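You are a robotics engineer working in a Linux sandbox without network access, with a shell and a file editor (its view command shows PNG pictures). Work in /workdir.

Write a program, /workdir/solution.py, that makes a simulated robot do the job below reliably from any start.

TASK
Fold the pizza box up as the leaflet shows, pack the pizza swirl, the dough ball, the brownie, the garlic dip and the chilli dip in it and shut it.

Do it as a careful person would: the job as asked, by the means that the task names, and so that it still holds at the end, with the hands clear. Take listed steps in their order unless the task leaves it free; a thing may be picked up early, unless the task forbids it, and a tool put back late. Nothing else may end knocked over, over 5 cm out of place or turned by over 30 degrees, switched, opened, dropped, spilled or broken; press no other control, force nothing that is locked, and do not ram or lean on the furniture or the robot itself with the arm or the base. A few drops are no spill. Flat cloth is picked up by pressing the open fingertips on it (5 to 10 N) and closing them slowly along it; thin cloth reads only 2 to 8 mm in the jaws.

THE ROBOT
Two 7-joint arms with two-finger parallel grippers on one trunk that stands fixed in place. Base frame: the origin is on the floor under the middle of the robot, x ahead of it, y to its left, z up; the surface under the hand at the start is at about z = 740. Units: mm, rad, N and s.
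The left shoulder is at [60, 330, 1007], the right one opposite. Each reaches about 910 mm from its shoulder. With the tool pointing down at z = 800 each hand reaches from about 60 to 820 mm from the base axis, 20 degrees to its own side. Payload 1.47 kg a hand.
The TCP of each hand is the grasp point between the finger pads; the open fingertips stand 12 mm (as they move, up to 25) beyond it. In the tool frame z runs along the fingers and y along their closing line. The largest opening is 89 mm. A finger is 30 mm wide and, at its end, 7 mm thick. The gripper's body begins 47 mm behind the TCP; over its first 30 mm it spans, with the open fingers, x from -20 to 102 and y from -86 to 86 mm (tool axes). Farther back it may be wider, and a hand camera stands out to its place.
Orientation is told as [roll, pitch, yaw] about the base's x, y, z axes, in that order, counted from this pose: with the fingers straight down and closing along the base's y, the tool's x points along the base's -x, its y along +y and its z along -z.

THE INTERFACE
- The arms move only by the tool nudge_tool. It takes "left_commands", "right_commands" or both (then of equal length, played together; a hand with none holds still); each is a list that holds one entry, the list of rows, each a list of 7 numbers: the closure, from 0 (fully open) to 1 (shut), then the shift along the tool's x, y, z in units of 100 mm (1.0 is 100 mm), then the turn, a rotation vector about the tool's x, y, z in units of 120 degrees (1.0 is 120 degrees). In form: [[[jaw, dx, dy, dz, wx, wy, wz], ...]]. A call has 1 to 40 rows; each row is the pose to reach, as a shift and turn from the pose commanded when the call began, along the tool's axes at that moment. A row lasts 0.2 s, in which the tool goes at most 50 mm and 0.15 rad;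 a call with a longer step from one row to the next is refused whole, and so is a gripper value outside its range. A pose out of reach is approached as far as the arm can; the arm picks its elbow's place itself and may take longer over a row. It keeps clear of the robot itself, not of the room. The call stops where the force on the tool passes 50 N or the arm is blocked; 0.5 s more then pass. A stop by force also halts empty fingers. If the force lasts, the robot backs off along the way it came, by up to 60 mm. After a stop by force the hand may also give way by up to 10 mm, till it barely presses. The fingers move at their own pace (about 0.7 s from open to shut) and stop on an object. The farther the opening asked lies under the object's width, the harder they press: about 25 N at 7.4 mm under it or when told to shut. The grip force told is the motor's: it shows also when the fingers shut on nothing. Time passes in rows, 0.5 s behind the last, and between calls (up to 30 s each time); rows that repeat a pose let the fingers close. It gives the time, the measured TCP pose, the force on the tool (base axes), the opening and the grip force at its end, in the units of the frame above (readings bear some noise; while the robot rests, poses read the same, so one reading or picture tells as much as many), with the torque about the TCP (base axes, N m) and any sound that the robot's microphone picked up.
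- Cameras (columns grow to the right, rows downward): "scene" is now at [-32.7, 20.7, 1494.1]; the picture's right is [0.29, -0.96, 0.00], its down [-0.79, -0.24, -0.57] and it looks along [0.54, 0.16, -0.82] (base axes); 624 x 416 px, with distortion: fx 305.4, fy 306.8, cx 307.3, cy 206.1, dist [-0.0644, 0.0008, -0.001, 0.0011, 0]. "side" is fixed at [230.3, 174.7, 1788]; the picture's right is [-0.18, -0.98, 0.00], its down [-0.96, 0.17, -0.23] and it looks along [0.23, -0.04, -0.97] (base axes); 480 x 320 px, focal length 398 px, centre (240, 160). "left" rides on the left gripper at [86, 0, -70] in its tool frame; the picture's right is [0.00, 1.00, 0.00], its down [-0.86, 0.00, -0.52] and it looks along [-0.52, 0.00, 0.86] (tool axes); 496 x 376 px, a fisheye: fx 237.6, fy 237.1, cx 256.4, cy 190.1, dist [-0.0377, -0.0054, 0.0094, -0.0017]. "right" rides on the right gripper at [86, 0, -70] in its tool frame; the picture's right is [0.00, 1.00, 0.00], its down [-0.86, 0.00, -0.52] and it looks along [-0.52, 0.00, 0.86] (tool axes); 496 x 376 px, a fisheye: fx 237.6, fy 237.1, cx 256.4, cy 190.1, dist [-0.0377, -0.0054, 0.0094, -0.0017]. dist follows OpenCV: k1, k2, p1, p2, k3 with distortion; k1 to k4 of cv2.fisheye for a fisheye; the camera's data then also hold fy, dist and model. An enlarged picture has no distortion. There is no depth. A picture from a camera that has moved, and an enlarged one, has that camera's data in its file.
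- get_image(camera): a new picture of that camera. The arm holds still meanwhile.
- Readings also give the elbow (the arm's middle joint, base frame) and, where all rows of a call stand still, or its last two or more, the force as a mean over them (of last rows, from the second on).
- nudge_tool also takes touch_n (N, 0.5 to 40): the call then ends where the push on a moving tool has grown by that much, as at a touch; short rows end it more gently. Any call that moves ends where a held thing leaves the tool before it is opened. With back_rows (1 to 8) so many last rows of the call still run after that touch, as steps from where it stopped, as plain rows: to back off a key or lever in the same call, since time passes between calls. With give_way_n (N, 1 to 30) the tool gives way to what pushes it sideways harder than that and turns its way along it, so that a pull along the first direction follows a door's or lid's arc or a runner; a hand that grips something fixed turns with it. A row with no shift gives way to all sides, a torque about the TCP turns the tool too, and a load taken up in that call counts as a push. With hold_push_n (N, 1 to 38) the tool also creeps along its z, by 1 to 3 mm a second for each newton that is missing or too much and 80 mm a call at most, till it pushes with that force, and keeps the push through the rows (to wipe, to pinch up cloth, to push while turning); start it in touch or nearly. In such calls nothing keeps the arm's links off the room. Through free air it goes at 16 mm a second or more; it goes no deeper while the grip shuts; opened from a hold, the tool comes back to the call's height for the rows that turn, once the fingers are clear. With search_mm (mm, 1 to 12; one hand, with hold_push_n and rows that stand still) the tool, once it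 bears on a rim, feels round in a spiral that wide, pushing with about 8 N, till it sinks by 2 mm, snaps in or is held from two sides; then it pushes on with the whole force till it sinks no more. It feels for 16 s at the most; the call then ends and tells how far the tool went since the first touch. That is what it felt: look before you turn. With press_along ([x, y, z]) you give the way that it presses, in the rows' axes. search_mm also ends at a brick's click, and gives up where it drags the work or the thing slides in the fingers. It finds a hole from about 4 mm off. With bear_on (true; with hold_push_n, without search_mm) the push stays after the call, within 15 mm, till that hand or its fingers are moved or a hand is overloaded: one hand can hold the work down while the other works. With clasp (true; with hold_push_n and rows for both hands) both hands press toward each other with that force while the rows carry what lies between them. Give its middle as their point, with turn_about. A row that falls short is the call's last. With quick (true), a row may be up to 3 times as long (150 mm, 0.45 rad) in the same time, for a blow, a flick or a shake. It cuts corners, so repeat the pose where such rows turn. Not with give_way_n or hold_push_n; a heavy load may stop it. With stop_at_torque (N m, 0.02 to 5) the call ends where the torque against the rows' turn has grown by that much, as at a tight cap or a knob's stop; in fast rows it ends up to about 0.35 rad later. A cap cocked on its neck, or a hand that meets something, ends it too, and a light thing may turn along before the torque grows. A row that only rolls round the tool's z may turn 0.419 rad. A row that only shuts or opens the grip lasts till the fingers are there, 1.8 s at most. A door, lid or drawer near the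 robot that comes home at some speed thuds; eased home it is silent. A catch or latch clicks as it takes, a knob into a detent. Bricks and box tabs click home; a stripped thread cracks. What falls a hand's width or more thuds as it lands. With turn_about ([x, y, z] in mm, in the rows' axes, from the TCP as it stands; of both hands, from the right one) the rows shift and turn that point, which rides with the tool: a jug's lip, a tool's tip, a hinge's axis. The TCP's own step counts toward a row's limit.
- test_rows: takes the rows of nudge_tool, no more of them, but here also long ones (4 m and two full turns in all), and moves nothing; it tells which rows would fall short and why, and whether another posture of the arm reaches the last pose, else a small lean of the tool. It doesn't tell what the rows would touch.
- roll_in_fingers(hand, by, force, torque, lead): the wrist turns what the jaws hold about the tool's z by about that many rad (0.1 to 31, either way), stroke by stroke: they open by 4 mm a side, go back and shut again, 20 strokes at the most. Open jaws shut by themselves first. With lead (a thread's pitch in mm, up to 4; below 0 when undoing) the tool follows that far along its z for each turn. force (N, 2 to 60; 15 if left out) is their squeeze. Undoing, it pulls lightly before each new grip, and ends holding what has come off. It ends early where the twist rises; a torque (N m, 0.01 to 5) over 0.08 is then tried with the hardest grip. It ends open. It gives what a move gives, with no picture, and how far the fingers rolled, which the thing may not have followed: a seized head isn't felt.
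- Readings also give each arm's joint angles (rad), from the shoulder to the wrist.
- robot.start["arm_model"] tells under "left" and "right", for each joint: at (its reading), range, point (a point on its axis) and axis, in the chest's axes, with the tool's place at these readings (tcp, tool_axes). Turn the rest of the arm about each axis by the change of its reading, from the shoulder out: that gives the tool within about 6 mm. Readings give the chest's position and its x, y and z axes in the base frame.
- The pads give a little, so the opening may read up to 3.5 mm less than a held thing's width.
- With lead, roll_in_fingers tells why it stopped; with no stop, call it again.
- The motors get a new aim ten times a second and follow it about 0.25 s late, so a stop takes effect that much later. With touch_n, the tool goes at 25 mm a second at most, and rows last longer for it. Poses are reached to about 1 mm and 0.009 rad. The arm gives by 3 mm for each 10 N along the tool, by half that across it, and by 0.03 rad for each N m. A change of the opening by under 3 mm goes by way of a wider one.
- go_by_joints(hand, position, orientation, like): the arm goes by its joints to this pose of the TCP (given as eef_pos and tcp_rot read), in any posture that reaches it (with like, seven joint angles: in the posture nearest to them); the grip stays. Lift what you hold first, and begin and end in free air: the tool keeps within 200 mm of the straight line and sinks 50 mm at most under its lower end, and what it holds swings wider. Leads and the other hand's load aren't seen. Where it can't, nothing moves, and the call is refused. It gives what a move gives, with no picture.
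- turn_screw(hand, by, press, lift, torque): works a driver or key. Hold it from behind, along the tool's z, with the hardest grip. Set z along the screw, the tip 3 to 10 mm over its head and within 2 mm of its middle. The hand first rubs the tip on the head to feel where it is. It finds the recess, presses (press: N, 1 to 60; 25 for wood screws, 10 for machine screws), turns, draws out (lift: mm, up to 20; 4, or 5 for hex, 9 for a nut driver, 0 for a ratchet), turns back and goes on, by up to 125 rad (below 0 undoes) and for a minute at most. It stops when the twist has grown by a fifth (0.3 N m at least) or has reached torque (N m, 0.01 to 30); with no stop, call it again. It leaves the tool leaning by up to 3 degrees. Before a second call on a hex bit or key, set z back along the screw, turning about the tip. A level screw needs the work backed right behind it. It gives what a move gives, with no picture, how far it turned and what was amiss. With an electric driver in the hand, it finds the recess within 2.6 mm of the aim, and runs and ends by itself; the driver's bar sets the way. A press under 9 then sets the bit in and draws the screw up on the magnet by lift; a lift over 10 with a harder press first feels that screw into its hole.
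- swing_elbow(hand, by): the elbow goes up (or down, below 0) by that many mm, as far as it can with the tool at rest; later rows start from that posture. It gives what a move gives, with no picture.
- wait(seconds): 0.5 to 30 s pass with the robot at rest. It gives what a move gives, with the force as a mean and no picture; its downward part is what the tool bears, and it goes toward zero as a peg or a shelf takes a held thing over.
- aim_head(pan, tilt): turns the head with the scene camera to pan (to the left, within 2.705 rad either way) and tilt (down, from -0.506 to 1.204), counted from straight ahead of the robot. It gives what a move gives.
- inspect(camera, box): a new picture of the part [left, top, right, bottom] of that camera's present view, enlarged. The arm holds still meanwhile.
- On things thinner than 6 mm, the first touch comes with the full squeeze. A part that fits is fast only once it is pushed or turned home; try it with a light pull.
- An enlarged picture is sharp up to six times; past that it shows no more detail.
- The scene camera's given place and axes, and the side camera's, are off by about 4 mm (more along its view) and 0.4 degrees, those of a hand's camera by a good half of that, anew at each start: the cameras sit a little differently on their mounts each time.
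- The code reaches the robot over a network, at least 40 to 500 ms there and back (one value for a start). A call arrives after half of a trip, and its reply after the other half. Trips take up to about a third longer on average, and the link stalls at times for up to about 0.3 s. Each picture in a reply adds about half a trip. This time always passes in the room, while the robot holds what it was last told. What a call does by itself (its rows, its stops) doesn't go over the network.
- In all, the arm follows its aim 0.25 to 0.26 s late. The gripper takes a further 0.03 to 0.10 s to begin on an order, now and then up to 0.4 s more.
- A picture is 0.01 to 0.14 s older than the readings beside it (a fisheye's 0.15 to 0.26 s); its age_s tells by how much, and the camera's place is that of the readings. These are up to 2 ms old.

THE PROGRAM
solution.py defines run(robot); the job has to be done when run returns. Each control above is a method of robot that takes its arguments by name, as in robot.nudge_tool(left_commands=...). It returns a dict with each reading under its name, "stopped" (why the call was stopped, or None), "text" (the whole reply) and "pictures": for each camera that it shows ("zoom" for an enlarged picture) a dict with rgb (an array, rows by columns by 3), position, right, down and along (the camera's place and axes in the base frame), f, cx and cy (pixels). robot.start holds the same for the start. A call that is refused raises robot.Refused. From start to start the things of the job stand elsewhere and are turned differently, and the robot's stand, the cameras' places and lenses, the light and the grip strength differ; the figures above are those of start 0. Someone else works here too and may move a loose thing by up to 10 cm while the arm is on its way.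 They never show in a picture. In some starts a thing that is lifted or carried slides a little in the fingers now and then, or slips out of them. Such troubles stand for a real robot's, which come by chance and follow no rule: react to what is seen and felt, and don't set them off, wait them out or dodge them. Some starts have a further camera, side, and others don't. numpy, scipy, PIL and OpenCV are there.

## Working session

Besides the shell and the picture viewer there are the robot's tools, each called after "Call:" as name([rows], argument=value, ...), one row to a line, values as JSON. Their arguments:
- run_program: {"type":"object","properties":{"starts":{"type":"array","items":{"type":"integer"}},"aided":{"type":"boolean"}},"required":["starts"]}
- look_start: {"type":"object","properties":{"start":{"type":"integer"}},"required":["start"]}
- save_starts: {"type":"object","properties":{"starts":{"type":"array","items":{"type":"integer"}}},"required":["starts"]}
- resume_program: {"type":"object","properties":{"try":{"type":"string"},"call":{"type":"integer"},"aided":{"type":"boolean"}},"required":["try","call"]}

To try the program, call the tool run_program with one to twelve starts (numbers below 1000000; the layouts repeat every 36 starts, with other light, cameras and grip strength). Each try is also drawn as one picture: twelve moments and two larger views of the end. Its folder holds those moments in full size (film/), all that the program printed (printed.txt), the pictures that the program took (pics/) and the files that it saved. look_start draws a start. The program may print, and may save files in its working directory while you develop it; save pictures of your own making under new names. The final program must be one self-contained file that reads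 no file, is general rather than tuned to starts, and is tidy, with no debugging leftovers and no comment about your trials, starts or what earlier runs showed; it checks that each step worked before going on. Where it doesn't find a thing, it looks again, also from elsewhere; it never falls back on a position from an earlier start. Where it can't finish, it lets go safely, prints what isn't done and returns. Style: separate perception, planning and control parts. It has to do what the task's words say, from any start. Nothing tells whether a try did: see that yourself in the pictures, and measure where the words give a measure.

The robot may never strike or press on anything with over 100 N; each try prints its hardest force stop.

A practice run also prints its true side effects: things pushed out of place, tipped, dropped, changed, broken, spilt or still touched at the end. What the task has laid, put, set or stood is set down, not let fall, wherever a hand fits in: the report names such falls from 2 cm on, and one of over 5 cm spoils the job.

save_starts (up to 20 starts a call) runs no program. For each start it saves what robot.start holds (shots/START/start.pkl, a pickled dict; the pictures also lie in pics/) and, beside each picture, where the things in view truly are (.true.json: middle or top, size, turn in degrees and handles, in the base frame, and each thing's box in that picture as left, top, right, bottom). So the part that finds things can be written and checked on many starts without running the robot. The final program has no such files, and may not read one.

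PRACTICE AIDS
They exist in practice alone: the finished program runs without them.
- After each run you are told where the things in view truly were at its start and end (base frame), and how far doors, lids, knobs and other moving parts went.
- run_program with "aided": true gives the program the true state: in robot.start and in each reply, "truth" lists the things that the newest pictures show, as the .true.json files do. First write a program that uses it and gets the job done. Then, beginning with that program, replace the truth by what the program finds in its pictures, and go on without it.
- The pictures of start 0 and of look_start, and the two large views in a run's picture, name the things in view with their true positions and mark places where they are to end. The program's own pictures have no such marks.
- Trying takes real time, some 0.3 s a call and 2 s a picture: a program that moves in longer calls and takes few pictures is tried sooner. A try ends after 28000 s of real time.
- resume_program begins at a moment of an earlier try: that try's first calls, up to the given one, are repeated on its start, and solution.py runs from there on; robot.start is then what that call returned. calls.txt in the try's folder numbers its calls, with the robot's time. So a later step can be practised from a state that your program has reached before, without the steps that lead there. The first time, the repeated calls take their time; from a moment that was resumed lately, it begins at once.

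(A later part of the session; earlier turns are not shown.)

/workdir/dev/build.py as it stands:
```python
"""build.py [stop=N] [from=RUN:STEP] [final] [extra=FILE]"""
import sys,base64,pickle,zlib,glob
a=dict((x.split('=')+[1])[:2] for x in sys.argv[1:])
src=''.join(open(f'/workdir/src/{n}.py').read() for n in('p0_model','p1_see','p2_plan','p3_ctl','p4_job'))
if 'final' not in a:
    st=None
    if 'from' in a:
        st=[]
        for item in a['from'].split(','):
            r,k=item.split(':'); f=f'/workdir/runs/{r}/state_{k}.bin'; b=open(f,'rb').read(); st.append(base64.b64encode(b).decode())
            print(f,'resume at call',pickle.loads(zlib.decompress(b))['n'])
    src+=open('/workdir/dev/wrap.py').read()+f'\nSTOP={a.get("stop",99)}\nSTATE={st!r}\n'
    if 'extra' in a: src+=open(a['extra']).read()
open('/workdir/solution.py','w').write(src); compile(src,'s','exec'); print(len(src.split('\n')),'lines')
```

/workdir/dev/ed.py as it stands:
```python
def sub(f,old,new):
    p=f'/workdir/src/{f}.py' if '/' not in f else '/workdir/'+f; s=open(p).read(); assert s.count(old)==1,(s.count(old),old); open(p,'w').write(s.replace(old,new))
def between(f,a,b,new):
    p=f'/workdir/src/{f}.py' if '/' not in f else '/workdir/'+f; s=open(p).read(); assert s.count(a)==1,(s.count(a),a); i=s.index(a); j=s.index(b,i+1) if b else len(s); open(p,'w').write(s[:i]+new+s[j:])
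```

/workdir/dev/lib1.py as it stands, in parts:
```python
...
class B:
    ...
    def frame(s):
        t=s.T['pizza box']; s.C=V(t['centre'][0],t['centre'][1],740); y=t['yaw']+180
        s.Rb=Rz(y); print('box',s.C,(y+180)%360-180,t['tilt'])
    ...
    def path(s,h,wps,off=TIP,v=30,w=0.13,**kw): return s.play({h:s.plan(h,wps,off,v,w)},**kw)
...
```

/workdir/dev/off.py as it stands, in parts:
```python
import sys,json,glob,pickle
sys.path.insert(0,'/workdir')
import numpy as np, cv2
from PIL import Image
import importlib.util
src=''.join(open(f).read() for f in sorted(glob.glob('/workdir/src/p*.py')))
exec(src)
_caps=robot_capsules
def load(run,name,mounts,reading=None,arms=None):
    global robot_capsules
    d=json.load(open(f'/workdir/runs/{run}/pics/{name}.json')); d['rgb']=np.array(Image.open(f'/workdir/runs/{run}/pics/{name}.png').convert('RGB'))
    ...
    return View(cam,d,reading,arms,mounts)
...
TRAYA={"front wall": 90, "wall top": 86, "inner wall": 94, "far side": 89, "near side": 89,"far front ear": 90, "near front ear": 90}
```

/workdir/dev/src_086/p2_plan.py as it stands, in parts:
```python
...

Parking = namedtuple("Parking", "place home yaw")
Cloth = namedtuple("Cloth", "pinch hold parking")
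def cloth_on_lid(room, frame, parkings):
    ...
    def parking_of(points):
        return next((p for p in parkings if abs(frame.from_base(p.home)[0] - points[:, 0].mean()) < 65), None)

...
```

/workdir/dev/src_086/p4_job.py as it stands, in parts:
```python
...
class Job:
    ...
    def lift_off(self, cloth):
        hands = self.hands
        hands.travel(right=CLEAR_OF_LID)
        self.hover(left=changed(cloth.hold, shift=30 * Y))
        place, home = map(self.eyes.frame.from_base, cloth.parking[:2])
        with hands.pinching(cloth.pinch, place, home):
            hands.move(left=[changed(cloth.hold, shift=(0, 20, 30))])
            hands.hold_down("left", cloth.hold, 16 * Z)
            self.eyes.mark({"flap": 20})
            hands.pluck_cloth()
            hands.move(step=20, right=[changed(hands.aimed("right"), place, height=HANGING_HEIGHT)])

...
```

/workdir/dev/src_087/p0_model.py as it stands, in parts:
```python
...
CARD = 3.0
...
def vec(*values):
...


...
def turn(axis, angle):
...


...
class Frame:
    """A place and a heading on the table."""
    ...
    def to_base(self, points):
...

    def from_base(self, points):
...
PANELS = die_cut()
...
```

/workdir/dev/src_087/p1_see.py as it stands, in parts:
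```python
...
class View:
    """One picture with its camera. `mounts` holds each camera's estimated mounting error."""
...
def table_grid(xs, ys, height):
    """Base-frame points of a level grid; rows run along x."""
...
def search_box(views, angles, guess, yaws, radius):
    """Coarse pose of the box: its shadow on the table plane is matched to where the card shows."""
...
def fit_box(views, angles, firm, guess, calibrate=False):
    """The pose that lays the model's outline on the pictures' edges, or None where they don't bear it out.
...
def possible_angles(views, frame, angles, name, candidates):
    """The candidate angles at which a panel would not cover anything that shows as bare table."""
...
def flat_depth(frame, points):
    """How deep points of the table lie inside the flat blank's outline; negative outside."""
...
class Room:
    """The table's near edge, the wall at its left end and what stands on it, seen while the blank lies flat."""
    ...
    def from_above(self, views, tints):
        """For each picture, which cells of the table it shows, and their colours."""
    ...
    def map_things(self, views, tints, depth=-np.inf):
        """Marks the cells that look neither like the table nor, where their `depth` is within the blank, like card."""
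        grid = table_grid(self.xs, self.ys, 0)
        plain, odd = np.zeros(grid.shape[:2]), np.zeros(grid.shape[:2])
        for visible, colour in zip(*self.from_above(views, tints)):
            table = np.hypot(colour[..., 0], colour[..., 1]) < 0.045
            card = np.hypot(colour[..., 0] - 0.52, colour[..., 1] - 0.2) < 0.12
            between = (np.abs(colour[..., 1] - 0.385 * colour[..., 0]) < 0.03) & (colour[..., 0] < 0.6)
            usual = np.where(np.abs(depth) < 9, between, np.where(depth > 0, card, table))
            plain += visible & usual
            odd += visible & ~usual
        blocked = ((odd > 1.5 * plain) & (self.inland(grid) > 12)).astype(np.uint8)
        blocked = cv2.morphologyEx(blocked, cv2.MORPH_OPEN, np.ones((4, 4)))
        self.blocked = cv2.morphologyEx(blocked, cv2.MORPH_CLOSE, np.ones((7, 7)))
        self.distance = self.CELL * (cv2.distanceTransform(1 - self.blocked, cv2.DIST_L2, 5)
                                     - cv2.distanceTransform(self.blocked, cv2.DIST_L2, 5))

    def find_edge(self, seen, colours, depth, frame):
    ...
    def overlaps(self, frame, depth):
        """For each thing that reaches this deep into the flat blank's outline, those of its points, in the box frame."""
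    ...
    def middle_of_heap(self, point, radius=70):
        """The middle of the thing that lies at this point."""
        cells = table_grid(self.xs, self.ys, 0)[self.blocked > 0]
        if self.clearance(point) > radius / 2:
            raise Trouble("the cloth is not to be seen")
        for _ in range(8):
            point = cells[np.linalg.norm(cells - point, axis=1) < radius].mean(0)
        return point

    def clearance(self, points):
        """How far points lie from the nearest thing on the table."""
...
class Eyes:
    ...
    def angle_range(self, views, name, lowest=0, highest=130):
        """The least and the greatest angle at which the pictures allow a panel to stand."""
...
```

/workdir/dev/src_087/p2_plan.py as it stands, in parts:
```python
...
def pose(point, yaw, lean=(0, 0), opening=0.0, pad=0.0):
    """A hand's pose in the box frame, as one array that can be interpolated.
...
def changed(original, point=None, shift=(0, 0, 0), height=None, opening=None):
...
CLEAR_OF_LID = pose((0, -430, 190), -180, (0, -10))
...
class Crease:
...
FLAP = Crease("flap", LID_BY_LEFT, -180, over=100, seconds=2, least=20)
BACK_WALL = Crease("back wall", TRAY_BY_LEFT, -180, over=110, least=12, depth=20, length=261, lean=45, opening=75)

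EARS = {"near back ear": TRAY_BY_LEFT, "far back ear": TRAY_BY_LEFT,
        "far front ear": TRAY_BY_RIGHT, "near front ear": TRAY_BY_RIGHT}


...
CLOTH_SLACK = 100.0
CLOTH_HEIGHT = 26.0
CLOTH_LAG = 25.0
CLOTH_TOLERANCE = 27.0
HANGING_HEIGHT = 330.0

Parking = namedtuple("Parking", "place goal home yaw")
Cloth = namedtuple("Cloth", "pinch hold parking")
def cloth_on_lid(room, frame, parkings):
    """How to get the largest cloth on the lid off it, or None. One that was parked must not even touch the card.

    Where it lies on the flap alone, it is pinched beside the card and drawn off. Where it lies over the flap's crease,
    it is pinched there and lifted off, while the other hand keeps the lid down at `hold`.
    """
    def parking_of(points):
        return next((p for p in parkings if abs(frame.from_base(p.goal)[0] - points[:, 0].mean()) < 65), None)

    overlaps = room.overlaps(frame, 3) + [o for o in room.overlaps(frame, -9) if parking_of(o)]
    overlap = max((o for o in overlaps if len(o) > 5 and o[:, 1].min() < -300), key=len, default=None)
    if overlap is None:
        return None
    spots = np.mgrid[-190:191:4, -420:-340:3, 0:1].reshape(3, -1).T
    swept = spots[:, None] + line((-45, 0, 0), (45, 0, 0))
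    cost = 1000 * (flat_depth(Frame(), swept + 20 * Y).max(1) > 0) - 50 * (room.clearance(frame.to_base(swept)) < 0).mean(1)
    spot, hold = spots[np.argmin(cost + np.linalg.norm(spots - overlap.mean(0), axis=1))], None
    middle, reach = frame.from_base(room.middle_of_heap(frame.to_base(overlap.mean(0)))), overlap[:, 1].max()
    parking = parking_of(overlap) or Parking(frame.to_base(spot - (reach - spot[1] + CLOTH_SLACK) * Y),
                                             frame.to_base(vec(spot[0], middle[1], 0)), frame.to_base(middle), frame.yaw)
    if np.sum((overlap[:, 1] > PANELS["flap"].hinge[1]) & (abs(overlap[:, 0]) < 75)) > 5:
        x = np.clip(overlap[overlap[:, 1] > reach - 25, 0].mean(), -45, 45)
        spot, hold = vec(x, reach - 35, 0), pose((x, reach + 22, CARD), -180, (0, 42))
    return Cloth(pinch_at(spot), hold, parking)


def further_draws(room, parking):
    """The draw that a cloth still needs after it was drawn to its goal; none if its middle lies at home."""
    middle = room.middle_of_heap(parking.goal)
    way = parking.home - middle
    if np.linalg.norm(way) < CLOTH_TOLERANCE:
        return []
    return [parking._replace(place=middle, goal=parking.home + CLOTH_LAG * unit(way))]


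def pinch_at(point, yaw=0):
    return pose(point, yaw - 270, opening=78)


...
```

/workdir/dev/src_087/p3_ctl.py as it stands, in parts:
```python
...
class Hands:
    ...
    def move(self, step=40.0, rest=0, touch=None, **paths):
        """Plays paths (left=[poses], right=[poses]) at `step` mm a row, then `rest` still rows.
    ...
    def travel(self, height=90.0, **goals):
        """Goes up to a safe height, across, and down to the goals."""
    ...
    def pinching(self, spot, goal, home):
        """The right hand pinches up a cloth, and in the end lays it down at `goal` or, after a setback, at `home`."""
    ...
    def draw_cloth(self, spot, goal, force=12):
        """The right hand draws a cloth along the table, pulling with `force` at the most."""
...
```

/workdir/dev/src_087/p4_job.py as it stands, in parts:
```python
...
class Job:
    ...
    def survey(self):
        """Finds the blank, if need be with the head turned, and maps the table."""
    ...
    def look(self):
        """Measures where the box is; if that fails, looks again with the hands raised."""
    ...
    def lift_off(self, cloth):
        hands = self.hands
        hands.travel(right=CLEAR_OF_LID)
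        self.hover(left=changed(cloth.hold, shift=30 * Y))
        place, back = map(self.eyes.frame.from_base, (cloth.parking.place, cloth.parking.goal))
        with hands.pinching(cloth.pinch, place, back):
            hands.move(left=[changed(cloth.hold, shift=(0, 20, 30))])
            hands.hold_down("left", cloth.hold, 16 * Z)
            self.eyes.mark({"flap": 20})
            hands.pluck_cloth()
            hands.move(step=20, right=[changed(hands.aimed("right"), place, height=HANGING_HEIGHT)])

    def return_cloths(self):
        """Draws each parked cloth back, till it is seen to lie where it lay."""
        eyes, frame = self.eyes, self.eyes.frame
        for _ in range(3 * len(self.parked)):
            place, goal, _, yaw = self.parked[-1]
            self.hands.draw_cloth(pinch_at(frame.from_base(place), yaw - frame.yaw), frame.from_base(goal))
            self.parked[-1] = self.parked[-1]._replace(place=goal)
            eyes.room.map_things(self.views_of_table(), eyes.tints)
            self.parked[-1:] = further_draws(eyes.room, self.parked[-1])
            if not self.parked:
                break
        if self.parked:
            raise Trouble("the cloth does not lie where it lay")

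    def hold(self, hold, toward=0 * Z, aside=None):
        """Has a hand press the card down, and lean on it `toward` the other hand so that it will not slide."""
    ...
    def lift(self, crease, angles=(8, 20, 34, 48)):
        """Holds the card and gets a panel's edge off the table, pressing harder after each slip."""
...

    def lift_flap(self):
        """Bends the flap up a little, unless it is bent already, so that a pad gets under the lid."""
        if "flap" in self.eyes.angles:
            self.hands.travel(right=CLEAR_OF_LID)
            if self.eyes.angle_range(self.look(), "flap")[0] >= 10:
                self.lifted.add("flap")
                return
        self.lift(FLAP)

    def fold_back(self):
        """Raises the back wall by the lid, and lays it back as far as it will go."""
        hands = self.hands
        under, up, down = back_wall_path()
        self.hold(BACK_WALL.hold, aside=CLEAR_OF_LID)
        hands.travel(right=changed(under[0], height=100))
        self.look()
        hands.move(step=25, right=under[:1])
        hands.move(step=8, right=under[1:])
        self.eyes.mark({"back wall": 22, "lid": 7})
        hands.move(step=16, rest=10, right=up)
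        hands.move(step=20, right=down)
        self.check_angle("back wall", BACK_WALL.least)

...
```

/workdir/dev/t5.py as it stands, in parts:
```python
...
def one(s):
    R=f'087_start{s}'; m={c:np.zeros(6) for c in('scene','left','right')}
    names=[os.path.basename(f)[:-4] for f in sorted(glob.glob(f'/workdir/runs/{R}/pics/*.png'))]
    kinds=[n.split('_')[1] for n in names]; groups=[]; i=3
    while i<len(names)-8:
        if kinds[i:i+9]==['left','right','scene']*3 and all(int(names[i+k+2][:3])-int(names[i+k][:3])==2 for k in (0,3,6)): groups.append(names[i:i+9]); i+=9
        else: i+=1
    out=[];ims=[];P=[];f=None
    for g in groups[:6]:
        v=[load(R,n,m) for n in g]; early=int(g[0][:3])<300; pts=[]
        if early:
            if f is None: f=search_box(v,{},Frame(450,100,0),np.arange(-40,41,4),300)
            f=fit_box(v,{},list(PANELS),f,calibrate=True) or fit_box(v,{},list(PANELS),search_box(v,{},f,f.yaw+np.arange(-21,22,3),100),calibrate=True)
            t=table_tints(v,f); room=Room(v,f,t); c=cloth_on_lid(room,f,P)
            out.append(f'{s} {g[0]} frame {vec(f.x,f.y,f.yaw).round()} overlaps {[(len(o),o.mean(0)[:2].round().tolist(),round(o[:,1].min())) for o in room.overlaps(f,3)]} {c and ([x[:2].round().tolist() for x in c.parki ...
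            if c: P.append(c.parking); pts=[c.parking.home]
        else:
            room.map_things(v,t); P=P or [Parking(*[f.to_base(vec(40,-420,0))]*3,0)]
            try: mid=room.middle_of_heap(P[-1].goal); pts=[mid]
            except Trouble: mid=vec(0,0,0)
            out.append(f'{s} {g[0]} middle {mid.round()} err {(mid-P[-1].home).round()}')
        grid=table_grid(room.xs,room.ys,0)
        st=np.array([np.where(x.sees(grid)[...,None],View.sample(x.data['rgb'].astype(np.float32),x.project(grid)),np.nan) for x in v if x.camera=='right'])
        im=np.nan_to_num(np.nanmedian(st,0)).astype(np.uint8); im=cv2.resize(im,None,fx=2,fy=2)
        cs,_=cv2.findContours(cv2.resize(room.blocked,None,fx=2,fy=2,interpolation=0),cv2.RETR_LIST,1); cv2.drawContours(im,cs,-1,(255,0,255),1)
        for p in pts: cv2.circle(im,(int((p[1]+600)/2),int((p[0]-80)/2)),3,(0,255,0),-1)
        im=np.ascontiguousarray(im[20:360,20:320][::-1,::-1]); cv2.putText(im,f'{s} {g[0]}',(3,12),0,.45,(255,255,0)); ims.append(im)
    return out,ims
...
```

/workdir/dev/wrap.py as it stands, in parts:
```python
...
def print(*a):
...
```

View /workdir/v4.png

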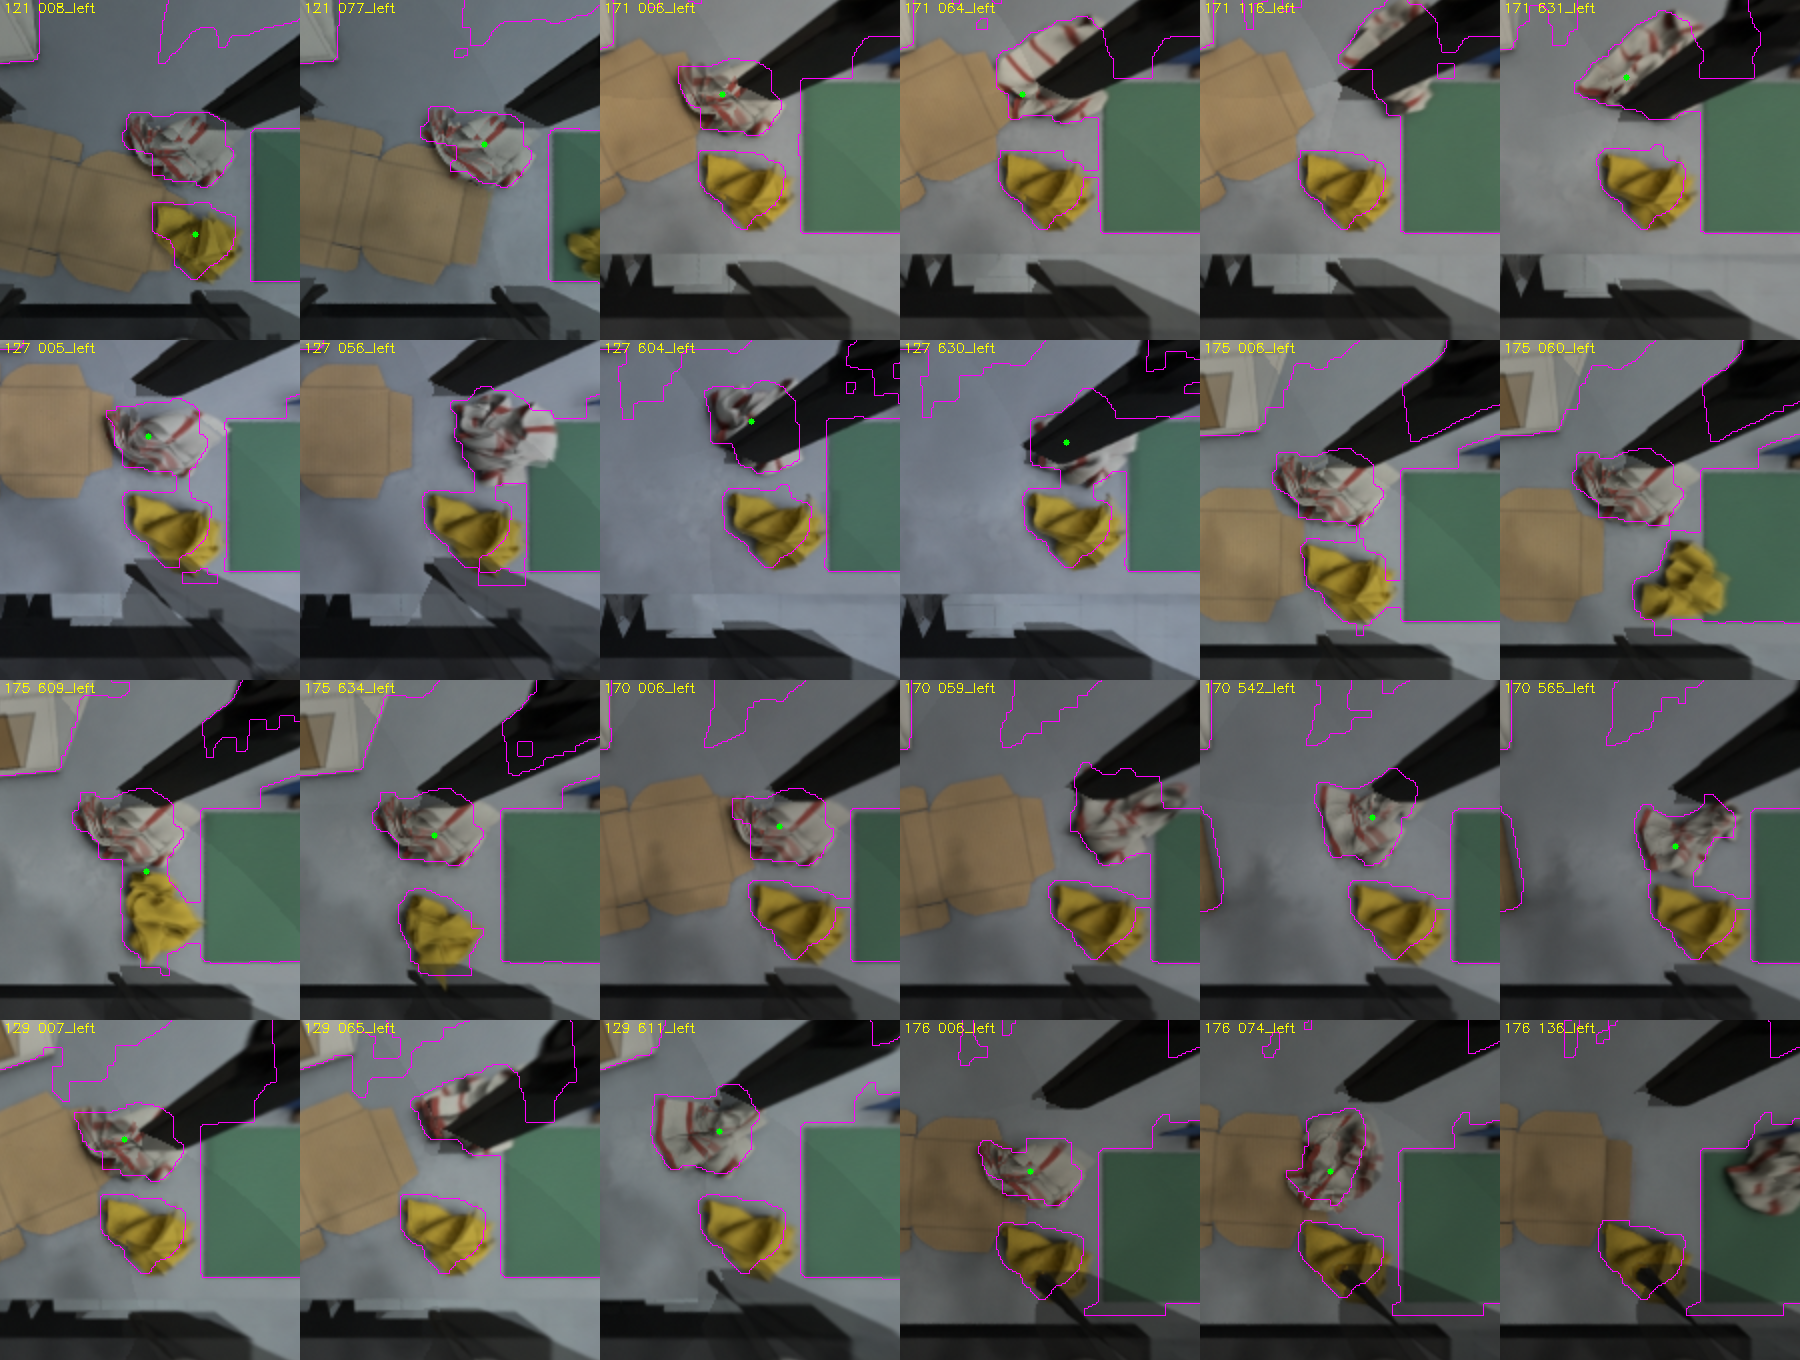

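```bash
cd /workdir; grep -H "survey" runs/0[78]*_start13/printed.txt runs/0[78]*_start49/printed.txt runs/0[78]*_start85/printed.txt runs/0[78]*_start13/out.txt runs/0[78]*_start49/out.txt 2>/dev/null | cut -c1-260; ls runs/*/survey.pkl | wc -l; cat dev/t1.py | cut -c1-220 | head -30; grep -n "def sees" -A16 src/p1_see.py; grep -n "^class View" -A22 src/p1_see.py;  grep -n "Hold(" src/p2_plan.py; grep -n "wing" src/p0_model.py; python - <<'EOF'
exec(open('/workdir/dev/off.py').read())
rooms=pickle.load(open('dev/rooms.pkl','rb'))
for i in range(36):
    r=Room.__new__(Room); r.__dict__=rooms[i][0]; f=Frame(*rooms[i][1])
    o={d:[(len(o),o.mean(0)[:2].round().tolist(),round(o[:,1].min())) for o in r.overlaps(f,d) if o[:,1].min()<-150] for d in (3,-9)}
    if o[-9]: print(i,o)
EOF
```

```text
runs/079_start13/printed.txt:FAILED call 159 Trouble('stopped in row 3 (left hand): the arm was blocked (forearm on something outside); the commanded pose is now the measured one') @ perform:1485 > park_cloths:2003 > park_cloths:1595 > survey:1522 > move:1187 
runs/080_start13/printed.txt:FAILED call 145 Trouble('no flat pizza box is in sight') @ perform:1475 > park_cloths:1577 > survey:1509 k2=1 k3=17 Fw=1 Nw=1
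runs/080_start49/printed.txt:FAILED call 118 Trouble('no flat pizza box is in sight') @ perform:1475 > park_cloths:1577 > survey:1509 k3=26 Fw=2 Nw=1
runs/070_start13/out.txt:   survey True [413.3  50.5 -13.1] (602.0, 188.0, [260, 13]) {}
runs/071_start13/out.txt:   survey True [413.3  50.5 -13.1] (602.0, 188.0, [253, 26]) {}
runs/072_start13/out.txt:   survey True [413.3  50.5 -13.1] (602.0, 188.0, [259, 26]) {}
runs/075_start13/out.txt:   survey True [413.3  50.5 -13.1] (602.0, 188.0, [259, 26]) {}
runs/076_start13/out.txt:   survey True [413.3  50.6 -13.1] (602.0, 188.0, [257, 26]) {}
runs/077_start13/out.txt:   survey True [413.3  50.6 -13.1] (602.0, 188.0, [259, 26]) {}
runs/078_start13/out.txt:   survey True [413.3  50.4 -13.1] (602.0, 188.0, [255, 26]) {}
runs/079_start13/out.txt:   survey True [413.3  50.5 -13.1] (602.0, 188.0, [257, 26]) {}
runs/079_start13/out.txt:   survey True [415.7  49.5 -12.6] (600.0, 188.0, [42]) {'yellow cloth': [310, -572, 758], 'red-striped towel': [490, -321, 758]}
runs/079_start13/out.txt:   survey True [409.9  50.2 -12.6] (602.0, 188.0, [33]) {'yellow cloth': [310, -572, 758], 'red-striped towel': [487, -320, 757]}
runs/079_start13/out.txt:   !! 155 park_cloths>park_cloths>survey the left forearm leant on something, up to 7 N
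runs/079_start13/out.txt:   !! 159 park_cloths>park_cloths>survey the left forearm leant on something, up to 76 N
runs/079_start13/out.txt:FAILED call 159 Trouble('stopped in row 3 (left hand): the arm was blocked (forearm on something outside); the commanded pose is now the measured one') @ perform:1485 > park_cloths:2003 > park_cloths:1595 > survey:1522 > move:1187 k3=1
runs/080_start13/out.txt:   !! 8 perform>survey>mind_elbows left hand out of reach, approached as far as the arm can: row 1
runs/080_start13/out.txt:   survey True [413.3  50.5 -13.1] (602.0, 188.0, [262, 26]) {}
runs/080_start13/out.txt:FAILED call 145 Trouble('no flat pizza box is in sight') @ perform:1475 > park_cloths:1577 > survey:1509 k2=1 k3=17 Fw=1 Nw=1
runs/081_start13/out.txt:   !! 8 m>survey>map_table>mind_elbows left hand out of reach, approached as far as the arm can: row 1
runs/081_start13/out.txt:   survey True [413.3  50.6 -13.1] (602.0, 188.0, [257, 26]) {}
runs/081_start13/out.txt:   survey True [417.1  50.8 -12.7] (602.0, 188.0, [9, 22]) {'yellow cloth': [329, -384, 759], 'red-striped towel': [491, -321, 757]}
runs/081_start13/out.txt:   survey True [416.9  50.5 -12.6] (600.0, 188.0, [6]) {'yellow cloth': [329, -384, 759], 'red-striped towel': [456, -456, 761]}
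runs/081_start13/out.txt:   survey True [417.2  50.2 -12.6] (602.0, 188.0, []) {'yellow cloth': [322, -472, 760], 'red-striped towel': [456, -456, 761]}
runs/080_start49/out.txt:   !! 8 perform>survey>mind_elbows left hand out of reach, approached as far as the arm can: row 1
runs/080_start49/out.txt:   survey True [413.9  51.1 -13.1] (602.0, 188.0, [272, 21]) {}
runs/080_start49/out.txt:FAILED call 118 Trouble('no flat pizza box is in sight') @ perform:1475 > park_cloths:1577 > survey:1509 k3=26 Fw=2 Nw=1
runs/081_start49/out.txt:   !! 8 m>survey>map_table>mind_elbows left hand out of reach, approached as far as the arm can: row 1
runs/081_start49/out.txt:   survey True [413.9  51.1 -13.1] (602.0, 188.0, [262, 12]) {}
runs/081_start49/out.txt:   survey True [417.6  48.2 -12.6] (600.0, 188.0, [19]) {'yellow cloth': [311, -376, 757], 'red-striped towel': [491, -320, 758]}
runs/081_start49/out.txt:   survey True [417.9  47.2 -12.7] (600.0, 188.0, []) {'yellow cloth': [292, -488, 758], 'red-striped towel': [491, -320, 758]}
86
exec(open('/workdir/dev/off.py').read())
m={c:np.zeros(6) for c in('scene','left','right')}
R='082_start140'
A={**TRAYA,'far back ear':88,'near back ear':88}
ims=[]
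for names in (('498_zoom','499_right'),('525_zoom','526_right')):
    vs=[load(R,n,m) for n in names]
    g=search_box(vs,A,Frame(430,180,0),np.arange(-20,21,2),100)
    f=fit_box(vs,A,list(TRAYA)+['floor','back wall'],g) or g
    print(f.x,f.y,f.yaw)
    best=[]
    cs=[np.clip(v.cardness(f),0,1) for v in vs]
    for lid in range(0,25,2):
        for flap in range(0,90,5):
            s=0
            for v,c in zip(vs,cs):
                sil=v.silhouette(f,{**A,'lid':lid,'flap':flap},list(PANELS))>0
                s+=((2*c-1)*sil*(v.rgb.sum(-1)>120)).sum()
            best.append((s,lid,flap))
    best.sort(reverse=True); print(best[:5])
    ims+=[overlay(v,f,{**A,'lid':best[0][1],'flap':best[0][2]}) for v in vs]
W=Image.new('RGB',(1600,1200))
for i,im in enumerate(ims):
    p=Image.fromarray(im); p.thumbnail((800,600)); W.paste(p,(800*(i%2),600*(i//2)))
W.save('v2.png')
43:    def sees(self, points):
44-        """Which points lie in the picture and are not hidden by the robot."""
45-        size = np.array(self.rgb.shape[1::-1])
46-        pixels = self.project(points)
47-        ok = np.all((pixels > 3) & (pixels < size - 4), -1)
48-        if self.data.get("model") == "fisheye":
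49-            ok &= unit(self.rays(points))[..., 2] > cos(58)
50-        sight = points - self.position
51-        length = np.linalg.norm(sight, axis=-1)
52-        sight = sight / length[..., None]
53-        for a, b, radius in self.capsules:
54-            for centre in np.linspace(a, b, int(2 * np.linalg.norm(b - a) / radius) + 2) - self.position:
55-                depth = np.clip(sight @ centre, 0, length)
56-                ok &= centre @ centre - 2 * depth * (sight @ centre) + depth ** 2 > radius ** 2
57-        return ok
58-
59-    @staticmethod
7:class View:
8-    """One picture with its camera. `mounts` holds each camera's estimated mounting error."""
9-
10-    def __init__(self, camera, picture, reading, arms, mounts):
11-        self.camera, self.data, self.mounts = camera, picture, mounts
12-        self.rgb = cv2.GaussianBlur(picture["rgb"].astype(np.float32), (0, 0), 0.7)
13-        self.warmth = (self.rgb[..., 0] - self.rgb[..., 2]) / (self.rgb.sum(-1) + 15)
14-        self.axes = np.array([picture[k] for k in ("right", "down", "along")], float)
15-        self.position = vec(*picture["position"])
16-        self.capsules = [c[:3] for c in robot_capsules(arms, reading) if c[3] != camera]
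17-
18-    def rays(self, points):
19-        error = self.mounts[self.camera]
20-        return ((points - self.position) @ self.axes.T - error[:3]) @ turn(error[3:], 1)
21-
22-    def project(self, points):
23-        x, y, z = np.moveaxis(self.rays(points), -1, 0)
24-        data = self.data
25-        if data.get("model") == "fisheye":
26-            r = np.maximum(np.hypot(x, y), 1e-9)
27-            t = np.minimum(np.arctan2(r, z), 1.5)
28-            scale = t * (1 + sum(k * t ** (2 * i + 2) for i, k in enumerate(data["dist"]))) / r
29-            u, v = x * scale, y * scale
62:FLOOR_BY_RIGHT = Hold("right", pose((-48, 0, CARD), 0, (-18, 0)), 32, pose((135, 0, 100), -90, opening=40))
63:FLOOR_BY_LEFT = Hold("left", pose((45, -50, CARD), -180, (18, 0)), 32, pose((-135, -50, 100), -90, opening=40))
64:TRAY_BY_RIGHT = Hold("right", pose((-10, -30, CARD), 0, (-15, -10)), 34, pose((135, -40, 95), -180))
65:TRAY_BY_LEFT = Hold("left", pose((0, 45, CARD), -180, (0, 18)), 24, pose((-60, -200, 130), -90))
66:BLANK_BY_LEFT = Hold("left", pose((0, -115, CARD), -180, (0, 18)), 34, CLEAR_OF_LID)
67:LID_BY_LEFT = Hold("left", pose((0, -245, CARD), -180, (0, 30)), 35, CLEAR_OF_LID)
120:    wing = [(87, -156), (97, -158.4), (105, -164.5), (114, -174), (123, -188.5), (131.8, -205), (131.8, -309),
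124:        panels[f"{name} wing"] = Panel("lid", (87 * s, -260), s * X, np.multiply(wing, (s, 1)))
173:    """How far the fingertips stand beyond the TCP: the fingers swing on parallel links."""
0 {3: [], -9: [(8, [61.0, -385.0], -387)]}
1 {3: [], -9: [(5, [6.0, -386.0], -386)]}
2 {3: [], -9: [(4, [60.0, -387.0], -387)]}
13 {3: [(221, [26.0, -351.0], -377)], -9: [(3, [-44.0, -386.0], -387), (272, [25.0, -357.0], -387), (3, [114.0, -325.0], -326)]}
16 {3: [], -9: [(1, [-14.0, -387.0], -387), (1, [32.0, -387.0], -387), (1, [48.0, -387.0], -387)]}
19 {3: [], -9: [(7, [51.0, -387.0], -387)]}
21 {3: [(114, [20.0, -360.0], -377)], -9: [(12, [-120.0, -322.0], -331), (2, [-72.0, -385.0], -386), (148, [19.0, -365.0], -387)]}
22 {3: [], -9: [(1, [57.0, -387.0], -387)]}
26 {3: [], -9: [(1, [-48.0, -387.0], -387), (2, [-26.0, -387.0], -387), (2, [-5.0, -387.0], -387), (1, [17.0, -387.0], -387), (1, [38.0, -387.0], -387), (1, [58.0, -387.0], -387)]}
27 {3: [], -9: [(4, [-135.0, -317.0], -320), (8, [-74.0, -379.0], -386)]}
28 {3: [], -9: [(11, [67.0, -384.0], -387), (6, [112.0, -327.0], -330)]}
30 {3: [], -9: [(1, [-45.0, -387.0], -387)]}
31 {3: [], -9: [(1, [33.0, -387.0], -387)]}
32 {3: [(442, [39.0, -334.0], -377)], -9: [(8, [-97.0, -334.0], -346), (3, [-83.0, -362.0], -366), (2, [-78.0, -375.0], -377), (503, [37.0, -340.0], -387)]}
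```

```bash
cd /workdir; cat > dev/t6.py <<'EOF'
exec(open('/workdir/dev/off.py').read())
import os
from multiprocessing import Pool
fs=sorted(glob.glob('runs/*/survey.pkl')); by={}
for f in fs: by.setdefault(int(f.split('start')[1].split('/')[0])%36,[]).append(f)
todo=[f for k,v in by.items() for f in (v[-2:] if k in(13,32) else v[-1:])]+['runs/079_start13/survey.pkl']
def one(fn):
    out=[];ims=[]
    for S in pickle.load(open(fn,'rb')):
        vs=[]
        for d in S['views']:
            v=View.__new__(View); v.__dict__=d; v.rgb=cv2.GaussianBlur(d['data']['rgb'].astype(np.float32),(0,0),.7); vs.append(v)
        f=Frame(*S['frame']); r=Room.__new__(Room); r.__dict__=S['room']; full=table_grid(r.xs,r.ys,0)
        r2=Room.__new__(Room); r2.xs=r.xs[20:170]; r2.ys=r.ys[40:170]; grid=table_grid(r2.xs,r2.ys,0); depth=flat_depth(f,grid)
        seen,col=r2.from_above(vs,S['tints']); res=[]
        n=sum(seen); no=sum(s&~(np.hypot(c[...,0]-.52,c[...,1]-.2)<.12) for s,c in zip(seen,col))
        for dmin,share in((5,.5),(7,.5),(7,.35)):
            cover=((no>share*n)&(depth>dmin)&(r.clearance(grid)<25)).astype(np.uint8); cover=cv2.morphologyEx(cover,cv2.MORPH_OPEN,np.ones((3,3)))
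            k,l=cv2.connectedComponents(cover); res.append([(int((l==i).sum()),*f.from_base(grid[l==i].mean(0))[:2].astype(int).tolist()) for i in range(1,k)])
        out.append(f"{fn[5:17]} old {[len(o) for o in r.overlaps(f,3)]} new {res}")
    return out
with Pool(3) as p:
    for o in p.map(one,todo,1): print('\n'.join(o))
EOF
time OMP_NUM_THREADS=1 python dev/t6.py
```

```text
080_start19/ old [18] new [[], [], []]
080_start19/ old [] new [[], [], []]
080_start21/ old [164] new [[(34, -45, -364), (130, 19, -363)], [(29, -46, -363), (114, 19, -361)], [(171, 6, -361)]]
080_start21/ old [] new [[], [], []]
078_start26/ old [6, 26] new [[(51, 32, -365)], [(41, 34, -364)], [(48, 34, -362)]]
078_start26/ old [] new [[], [], []]
081_start32/ old [15, 462] new [[(444, 38, -334)], [(421, 37, -333)], [(477, 38, -332)]]
081_start32/ old [4, 354] new [[(294, 32, -345)], [(276, 30, -344)], [(334, 27, -344)]]
081_start32/ old [] new [[], [], []]
081_start68/ old [25, 465] new [[(447, 40, -334)], [(428, 39, -333)], [(466, 39, -332)]]
081_start68/ old [5, 382] new [[(354, 10, -347)], [(336, 11, -346)], [(371, 8, -345)]]
081_start68/ old [4] new [[], [], []]
074_start106 old [] new [[], [], []]
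081_start13/ old [257, 26] new [[(237, 26, -350), (9, 111, -309)], [(228, 26, -349)], [(248, 25, -349), (9, 114, -304)]]
081_start13/ old [9, 22] new [[(18, 121, -299)], [(9, 119, -299)], [(37, 116, -295)]]
081_start13/ old [6] new [[], [], []]
081_start13/ old [] new [[], [], []]
081_start49/ old [262, 12] new [[(242, 25, -350)], [(233, 25, -349)], [(247, 25, -348), (12, 112, -305)]]
081_start49/ old [19] new [[(41, 112, -303)], [(36, 110, -303)], [(53, 111, -297)]]
081_start49/ old [] new [[(42, 113, -303)], [(34, 112, -301)], [(48, 113, -296)]]
081_start27/ old [128] new [[(17, -62, -364), (139, -8, -361)], [(14, -61, -362), (126, -8, -360)], [(14, -61, -362), (147, -5, -358)]]
081_start27/ old [] new [[], [], []]
073_start36/ old [] new [[], [], []]
072_start1/s old [] new [[], [], []]
073_start61/ old [] new [[], [], []]
072_start3/s old [] new [[], [], []]
073_start40/ old [] new [[], [], []]
072_start7/s old [] new [[], [], []]
073_start42/ old [] new [[], [], []]
073_start44/ old [] new [[], [], []]
073_start45/ old [] new [[], [], []]
073_start46/ old [1, 5] new [[], [], []]
073_start47/ old [] new [[], [], []]
073_start50/ old [] new [[], [], []]
073_start52/ old [] new [[], [], []]
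073_start53/ old [] new [[], [], []]
074_start101 old [] new [[], [], []]
074_start102 old [] new [[], [], []]
074_start103 old [6] new [[], [], []]
074_start103 old [] new [[], [], []]
074_start105 old [] new [[], [], []]
074_start107 old [] new [[], [], []]
074_start92/ old [] new [[], [], []]
074_start94/ old [] new [[], [], []]
074_start95/ old [] new [[], [], []]
074_start96/ old [] new [[], [], []]
079_start13/ old [257, 26] new [[(237, 25, -350), (9, 111, -309)], [(227, 25, -349)], [(247, 26, -348), (9, 114, -304)]]
079_start13/ old [42] new [[(42, 109, -305)], [(12, 94, -310), (12, 120, -300)], [(15, 92, -311), (37, 116, -296)]]
079_start13/ old [33] new [[(60, 112, -300)], [(9, 92, -313), (35, 116, -296)], [(57, 108, -301)]]
real	0m6.795s
user	0m11.168s
sys	0m0.816s
```

```bash
cd /workdir; python - <<'EOF'
exec(open('/workdir/dev/ed.py').read())
sub('p1_see','''        plain, odd = np.zeros(grid.shape[:2]), np.zeros(grid.shape[:2])
''','''        plain, odd, covered = np.zeros((3, *grid.shape[:2]))
''')
sub('p1_see','''            odd += visible & ~usual
''','''            odd += visible & ~usual
            covered += visible & ~card & (depth > 7)
''')
sub('p1_see','''cv2.MORPH_CLOSE, np.ones((7, 7)))
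''','''cv2.MORPH_CLOSE, np.ones((7, 7)))
        hems = cv2.dilate(self.blocked, np.ones((11, 11))) * (covered > 0.35 * (plain + odd))
        self.blocked |= cv2.morphologyEx(hems, cv2.MORPH_OPEN, np.ones((3, 3)))
''')
sub('p1_see','self.clearance(point) > radius / 2','self.clearance(point) > radius - 2 * self.CELL')
sub('p2_plan','''CLOTH_LAG = 25.0
CLOTH_TOLERANCE = 27.0
''','''CLOTH_TOLERANCE = 37.0
''')
sub('p2_plan','"place goal home yaw"','"place home yaw"')
sub('p2_plan','frame.from_base(p.goal)[0]','frame.from_base(p.home)[0]')
sub('p2_plan','o[:, 1].min() < -300','o[:, 1].min() < -285')
between('p2_plan','''    parking = parking_of(overlap) or''','''    if np.sum((overlap''','''    place, home = spot - (reach - spot[1] + CLOTH_SLACK) * Y, vec(np.clip(middle[0], spot[0] - 18, spot[0] + 18), middle[1], 0)
    parking = parking_of(overlap) or Parking(frame.to_base(place), frame.to_base(home), frame.yaw)
''')
between('p2_plan','def further_draws','def pinch_at','''def further_draws(room, parking):
    """The draw that a cloth still needs if it has trailed far behind the fingers on its way home."""
    homeward = turn(Z, parking.yaw) @ Y
    lag = (parking.home - room.middle_of_heap(parking.home)) @ homeward
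    return [parking._replace(place=parking.home - min(lag, 70) * homeward)] if lag > CLOTH_TOLERANCE else []


''')
sub('p2_plan','''lean=45, opening=75)
''','''lean=45, opening=75)

STEEP_FLAP = 23
ON_FLAT_FLAP = pose((0, -361, CARD), -180)
''')
between('p4_job','''        for _ in range(3 * len(self.parked)):''','''            eyes.room.map_things''','''        for _ in range(2 * len(self.parked)):
            place, home, yaw = self.parked[-1]
            self.hands.draw_cloth(pinch_at(frame.from_base(place), yaw - frame.yaw), frame.from_base(home))
            self.parked[-1] = Parking(home, home, yaw)
''')
sub('p4_job','''        place, back = map(self.eyes.frame.from_base, (cloth.parking.place, cloth.parking.goal))
        with hands.pinching(cloth.pinch, place, back):''','''        place, home = map(self.eyes.frame.from_base, cloth.parking[:2])
        with hands.pinching(cloth.pinch, place, home):''')
between('p4_job','''    def lift_flap(self''','''    def fold_back''','''    def lift_flap(self):
        """Bends the flap up a little so that a pad gets under the lid. One that a cloth has bent steep is pressed back."""
        hands, seen = self.hands, (0, 0)
        if "flap" in self.eyes.angles:
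            hands.travel(right=CLEAR_OF_LID)
            seen = self.eyes.angle_range(self.look(), "flap")
        if seen[0] < 10:
            return self.lift(FLAP)
        self.lifted.add("flap")
        if np.mean(seen) > STEEP_FLAP:
            self.hold(BACK_WALL.hold, aside=CLEAR_OF_LID)
            hands.travel(right=changed(ON_FLAT_FLAP, height=50))
            hands.move(step=5, rest=4, right=[ON_FLAT_FLAP])
            hands.travel(right=CLEAR_OF_LID)

''')
sub('dev/t5.py','P[-1].goal','P[-1].home'); sub('dev/t5.py',']*3,0)',']*2,0)'); sub('dev/t5.py','c.parking[:3]','c.parking[:2]'); sub('dev/t5.py','groups[:6]','groups[:4]')
sub('dev/t5.py',"err {(mid-P[-1].home).round()}","err {(mid-P[-1].home).round()} {further_draws(room,P[-1])}")
sub('dev/t6.py',"        r2=Room.__new__","        r3=Room(vs,f,S['tints']); c=cloth_on_lid(r3,f,[]); o3=[len(o) for o in r3.overlaps(f,3)]; (o3 or r.overlaps(f,3)) and out.append(f'{fn[5:17]} old {[len(o) for o in r.overlaps(f,3)]} new {o3} {c and (c.pinch[:2].round(),c.hold is not None,c.parking.place[:2].round(),c.parking.home[:2].round())}'); continue\n        r2=Room.__new__")
sub('dev/t6.py',"print('\\n'.join(o))","o and print('\\n'.join(o))")
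EOF
cat > dev/t7.py <<'EOF'
exec(open('/workdir/dev/off.py').read())
import os
for R,a,b,g in(('087_start176',365,367,Frame(448,188,8)),('087_start121',280,282,Frame(423,48,-12))):
    m={c:np.zeros(6) for c in('scene','left','right')}
    def rng(a,b): return [load(R,os.path.basename(f)[:-4],m) for f in sorted(glob.glob(f'/workdir/runs/{R}/pics/*.png')) if a<=int(os.path.basename(f).split('_')[0])<=b]
    fit_box(rng(2,19),{},list(PANELS),Frame(482,163,-3) if '176' in R else Frame(413,51,-13),calibrate=True)
    A={**TRAYA,'far back ear':88,'near back ear':88,'flap':20}; v=rng(a,b)
    f=fit_box(v,A,list(TRAYA)+['floor','back wall','lid','near wing'],search_box(v,A,g,g.yaw+np.arange(-9,10,3),40)); print(f.x,f.y,f.yaw,possible_angles(v,f,A,'flap',np.arange(0,131,2)))
EOF
export OMP_NUM_THREADS=1; python dev/t7.py & python dev/t6.py; python dev/t5.py | cut -c1-220; wait; python dev/build.py final; grep -h "survey" runs/080_start19/out.txt runs/080_start21/out.txt runs/081_start27/out.txt | cut -c1-200
```

```text
445.56806976260384 190.45967380919808 7.505567572793736 [ 32  34  36  38  40  42 122 124 126 128 130]
420.83736141636876 47.589516360693324 -11.54817551183134 [ 16  18  20  22  24  26  28  30  88  94  96  98 100 102 104 106 108 110
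 112 114 116 118 120 122 124 126 128 130]
080_start19/ old [18] new [18] (array([  18., -399.]), False, array([ 630., -340.]), array([ 613., -259.]))
080_start21/ old [164] new [207] (array([   6., -399.]), False, array([ 629., -329.]), array([ 560., -209.]))
078_start26/ old [6, 26] new [7, 47] (array([  22., -399.]), False, array([ 543., -413.]), array([ 507., -321.]))
081_start32/ old [15, 462] new [13, 513] (array([  45., -318.]), True, array([ 488., -453.]), array([ 498., -216.]))
081_start32/ old [4, 354] new [4, 404] (array([  45., -337.]), True, array([ 484., -431.]), array([ 510., -217.]))
081_start68/ old [25, 465] new [25, 507] (array([  45., -321.]), True, array([ 488., -451.]), array([ 502., -215.]))
081_start68/ old [5, 382] new [5, 421] (array([  -2., -340.]), True, array([ 483., -440.]), array([ 497., -230.]))
081_start68/ old [4] new [4] None
081_start13/ old [257, 26] new [274, 18] (array([  29., -354.]), True, array([ 308., -519.]), array([ 336., -348.]))
081_start13/ old [9, 22] new [9, 55] (array([ 146., -342.]), False, array([ 449., -474.]), array([ 497., -317.]))
081_start13/ old [6] new [6] (array([   6., -399.]), False, array([ 308., -463.]), array([ 324., -382.]))
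081_start49/ old [262, 12] new [282, 24] (array([  30., -351.]), True, array([ 307., -522.]), array([ 337., -347.]))
081_start49/ old [19] new [19, 65] (array([ 138., -345.]), False, array([ 440., -483.]), array([ 496., -317.]))
081_start49/ old [] new [46] (array([ 138., -345.]), False, array([ 440., -485.]), array([ 495., -322.]))
081_start27/ old [128] new [195] (array([ -18., -399.]), False, array([ 690., -334.]), array([ 611., -208.]))
073_start46/ old [1, 5] new [1, 5] None
074_start103 old [6] new [6] (array([ -10., -399.]), False, array([ 353., -314.]), array([ 337., -235.]))
079_start13/ old [257, 26] new [271, 19] (array([  29., -354.]), True, array([ 307., -519.]), array([ 336., -348.]))
079_start13/ old [42] new [68] (array([ 138., -345.]), False, array([ 440., -477.]), array([ 494., -318.]))
079_start13/ old [33] new [67] (array([ 138., -345.]), False, array([ 433., -475.]), array([ 487., -318.]))
121 008_left frame [414.  50. -13.] overlaps [(293, [23.0, -350.0], -377), (27, [118.0, -305.0], -314)] ([[303.0, -523.0], [334.0, -346.0]], True)
121 077_left frame [423.  48. -12.] overlaps [(62, [106.0, -306.0], -318)] ([[457.0, -467.0], [505.0, -326.0]], False)
171 006_left frame [468. 182.  25.] overlaps [(285, [1.0, -360.0], -377)] ([[693.0, -331.0], [612.0, -202.0]], False)
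171 064_left frame [468. 181.  25.] overlaps [(11, [-60.0, -373.0], -377), (8, [-1.0, -375.0], -377)] ([[693.0, -331.0], [612.0, -202.0]], False)
171 116_left frame [469. 181.  25.] overlaps [] None
171 631_left middle [ 644. -216.  740.] err [ 32. -14.   0.] []
127 005_left frame [617. 192.  -1.] overlaps [(15, [34.0, -372.0], -376)] ([[631.0, -339.0], [613.0, -258.0]], False)
127 056_left frame [617. 193.  -1.] overlaps [] None
127 604_left middle [ 626. -270.  740.] err [ 13. -12.   0.] []
127 630_left middle [ 595. -293.  740.] err [-19. -35.   0.] []
175 006_left frame [373. 210.  -1.] overlaps [(4, [12.0, -374.0], -374)] None
175 060_left frame [373. 210.  -1.] overlaps [] None
175 609_left middle [ 418. -252.  740.] err [ 13. -42.   0.] [Parking(place=array([ 404.9952668 , -252.47146402,  740.        ]), home=array([ 404.9952668 , -210.62632044,  740.        ]), yaw=0)]
175 634_left middle [ 490. -228.  740.] err [ 85. -18.   0.] []
170 006_left frame [419. 113.  11.] overlaps [(2, [-45.0, -376.0], -376), (90, [41.0, -364.0], -376)] ([[548.0, -419.0], [509.0, -312.0]], False)
170 059_left frame [418. 113.  11.] overlaps [] None
170 542_left middle [ 513. -299.  740.] err [ 4. 14.  0.] []
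170 565_left middle [ 465. -310.  740.] err [-44.   3.   0.] []
129 007_left frame [412. 178.  23.] overlaps [(309, [19.0, -355.0], -377), (14, [104.0, -308.0], -314)] ([[641.0, -357.0], [561.0, -201.0]], True)
129 065_left frame [413. 178.  22.] overlaps [] None
129 611_left middle [ 564. -196.  740.] err [3. 5. 0.] []
176 006_left frame [482. 164.  -3.] overlaps [(15, [-76.0, -340.0], -356), (526, [40.0, -332.0], -377)] ([[492.0, -455.0], [495.0, -214.0]], True)
176 074_left frame [492. 160.  -3.] overlaps [(6, [-78.0, -339.0], -349), (461, [14.0, -345.0], -377)] ([[492.0, -455.0], [495.0, -214.0]], True)
176 136_left frame [493. 161.  -3.] overlaps [(1, [-82.0, -333.0], -333)] None
1949 lines
   survey True [617.6 191.2  -0.6] (650.0, 292.0, [18]) {}
   survey True [617.5 191.5  -0.7] (650.0, 286.0, []) {'red-striped towel': [591, -340, 757], 'yellow cloth': [418, -304, 760]}
   !! 8 perform>survey>mind_elbows left hand out of reach, approached as far as the arm can: row 1
   survey True [411.3 178.9  22.6] (702.0, 240.0, [164]) {}
   survey True [411.  179.3  22.5] (702.0, 236.0, []) {'red-striped towel': [601, -308, 756], 'yellow cloth': [368, -254, 760]}
   survey True [467.9 180.9  25.1] (702.0, 288.0, [128]) {}
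   survey True [468.1 180.8  25.1] (700.0, 288.0, []) {'red-striped towel': [636, -285, 752], 'yellow cloth': [418, -254, 760]}
```

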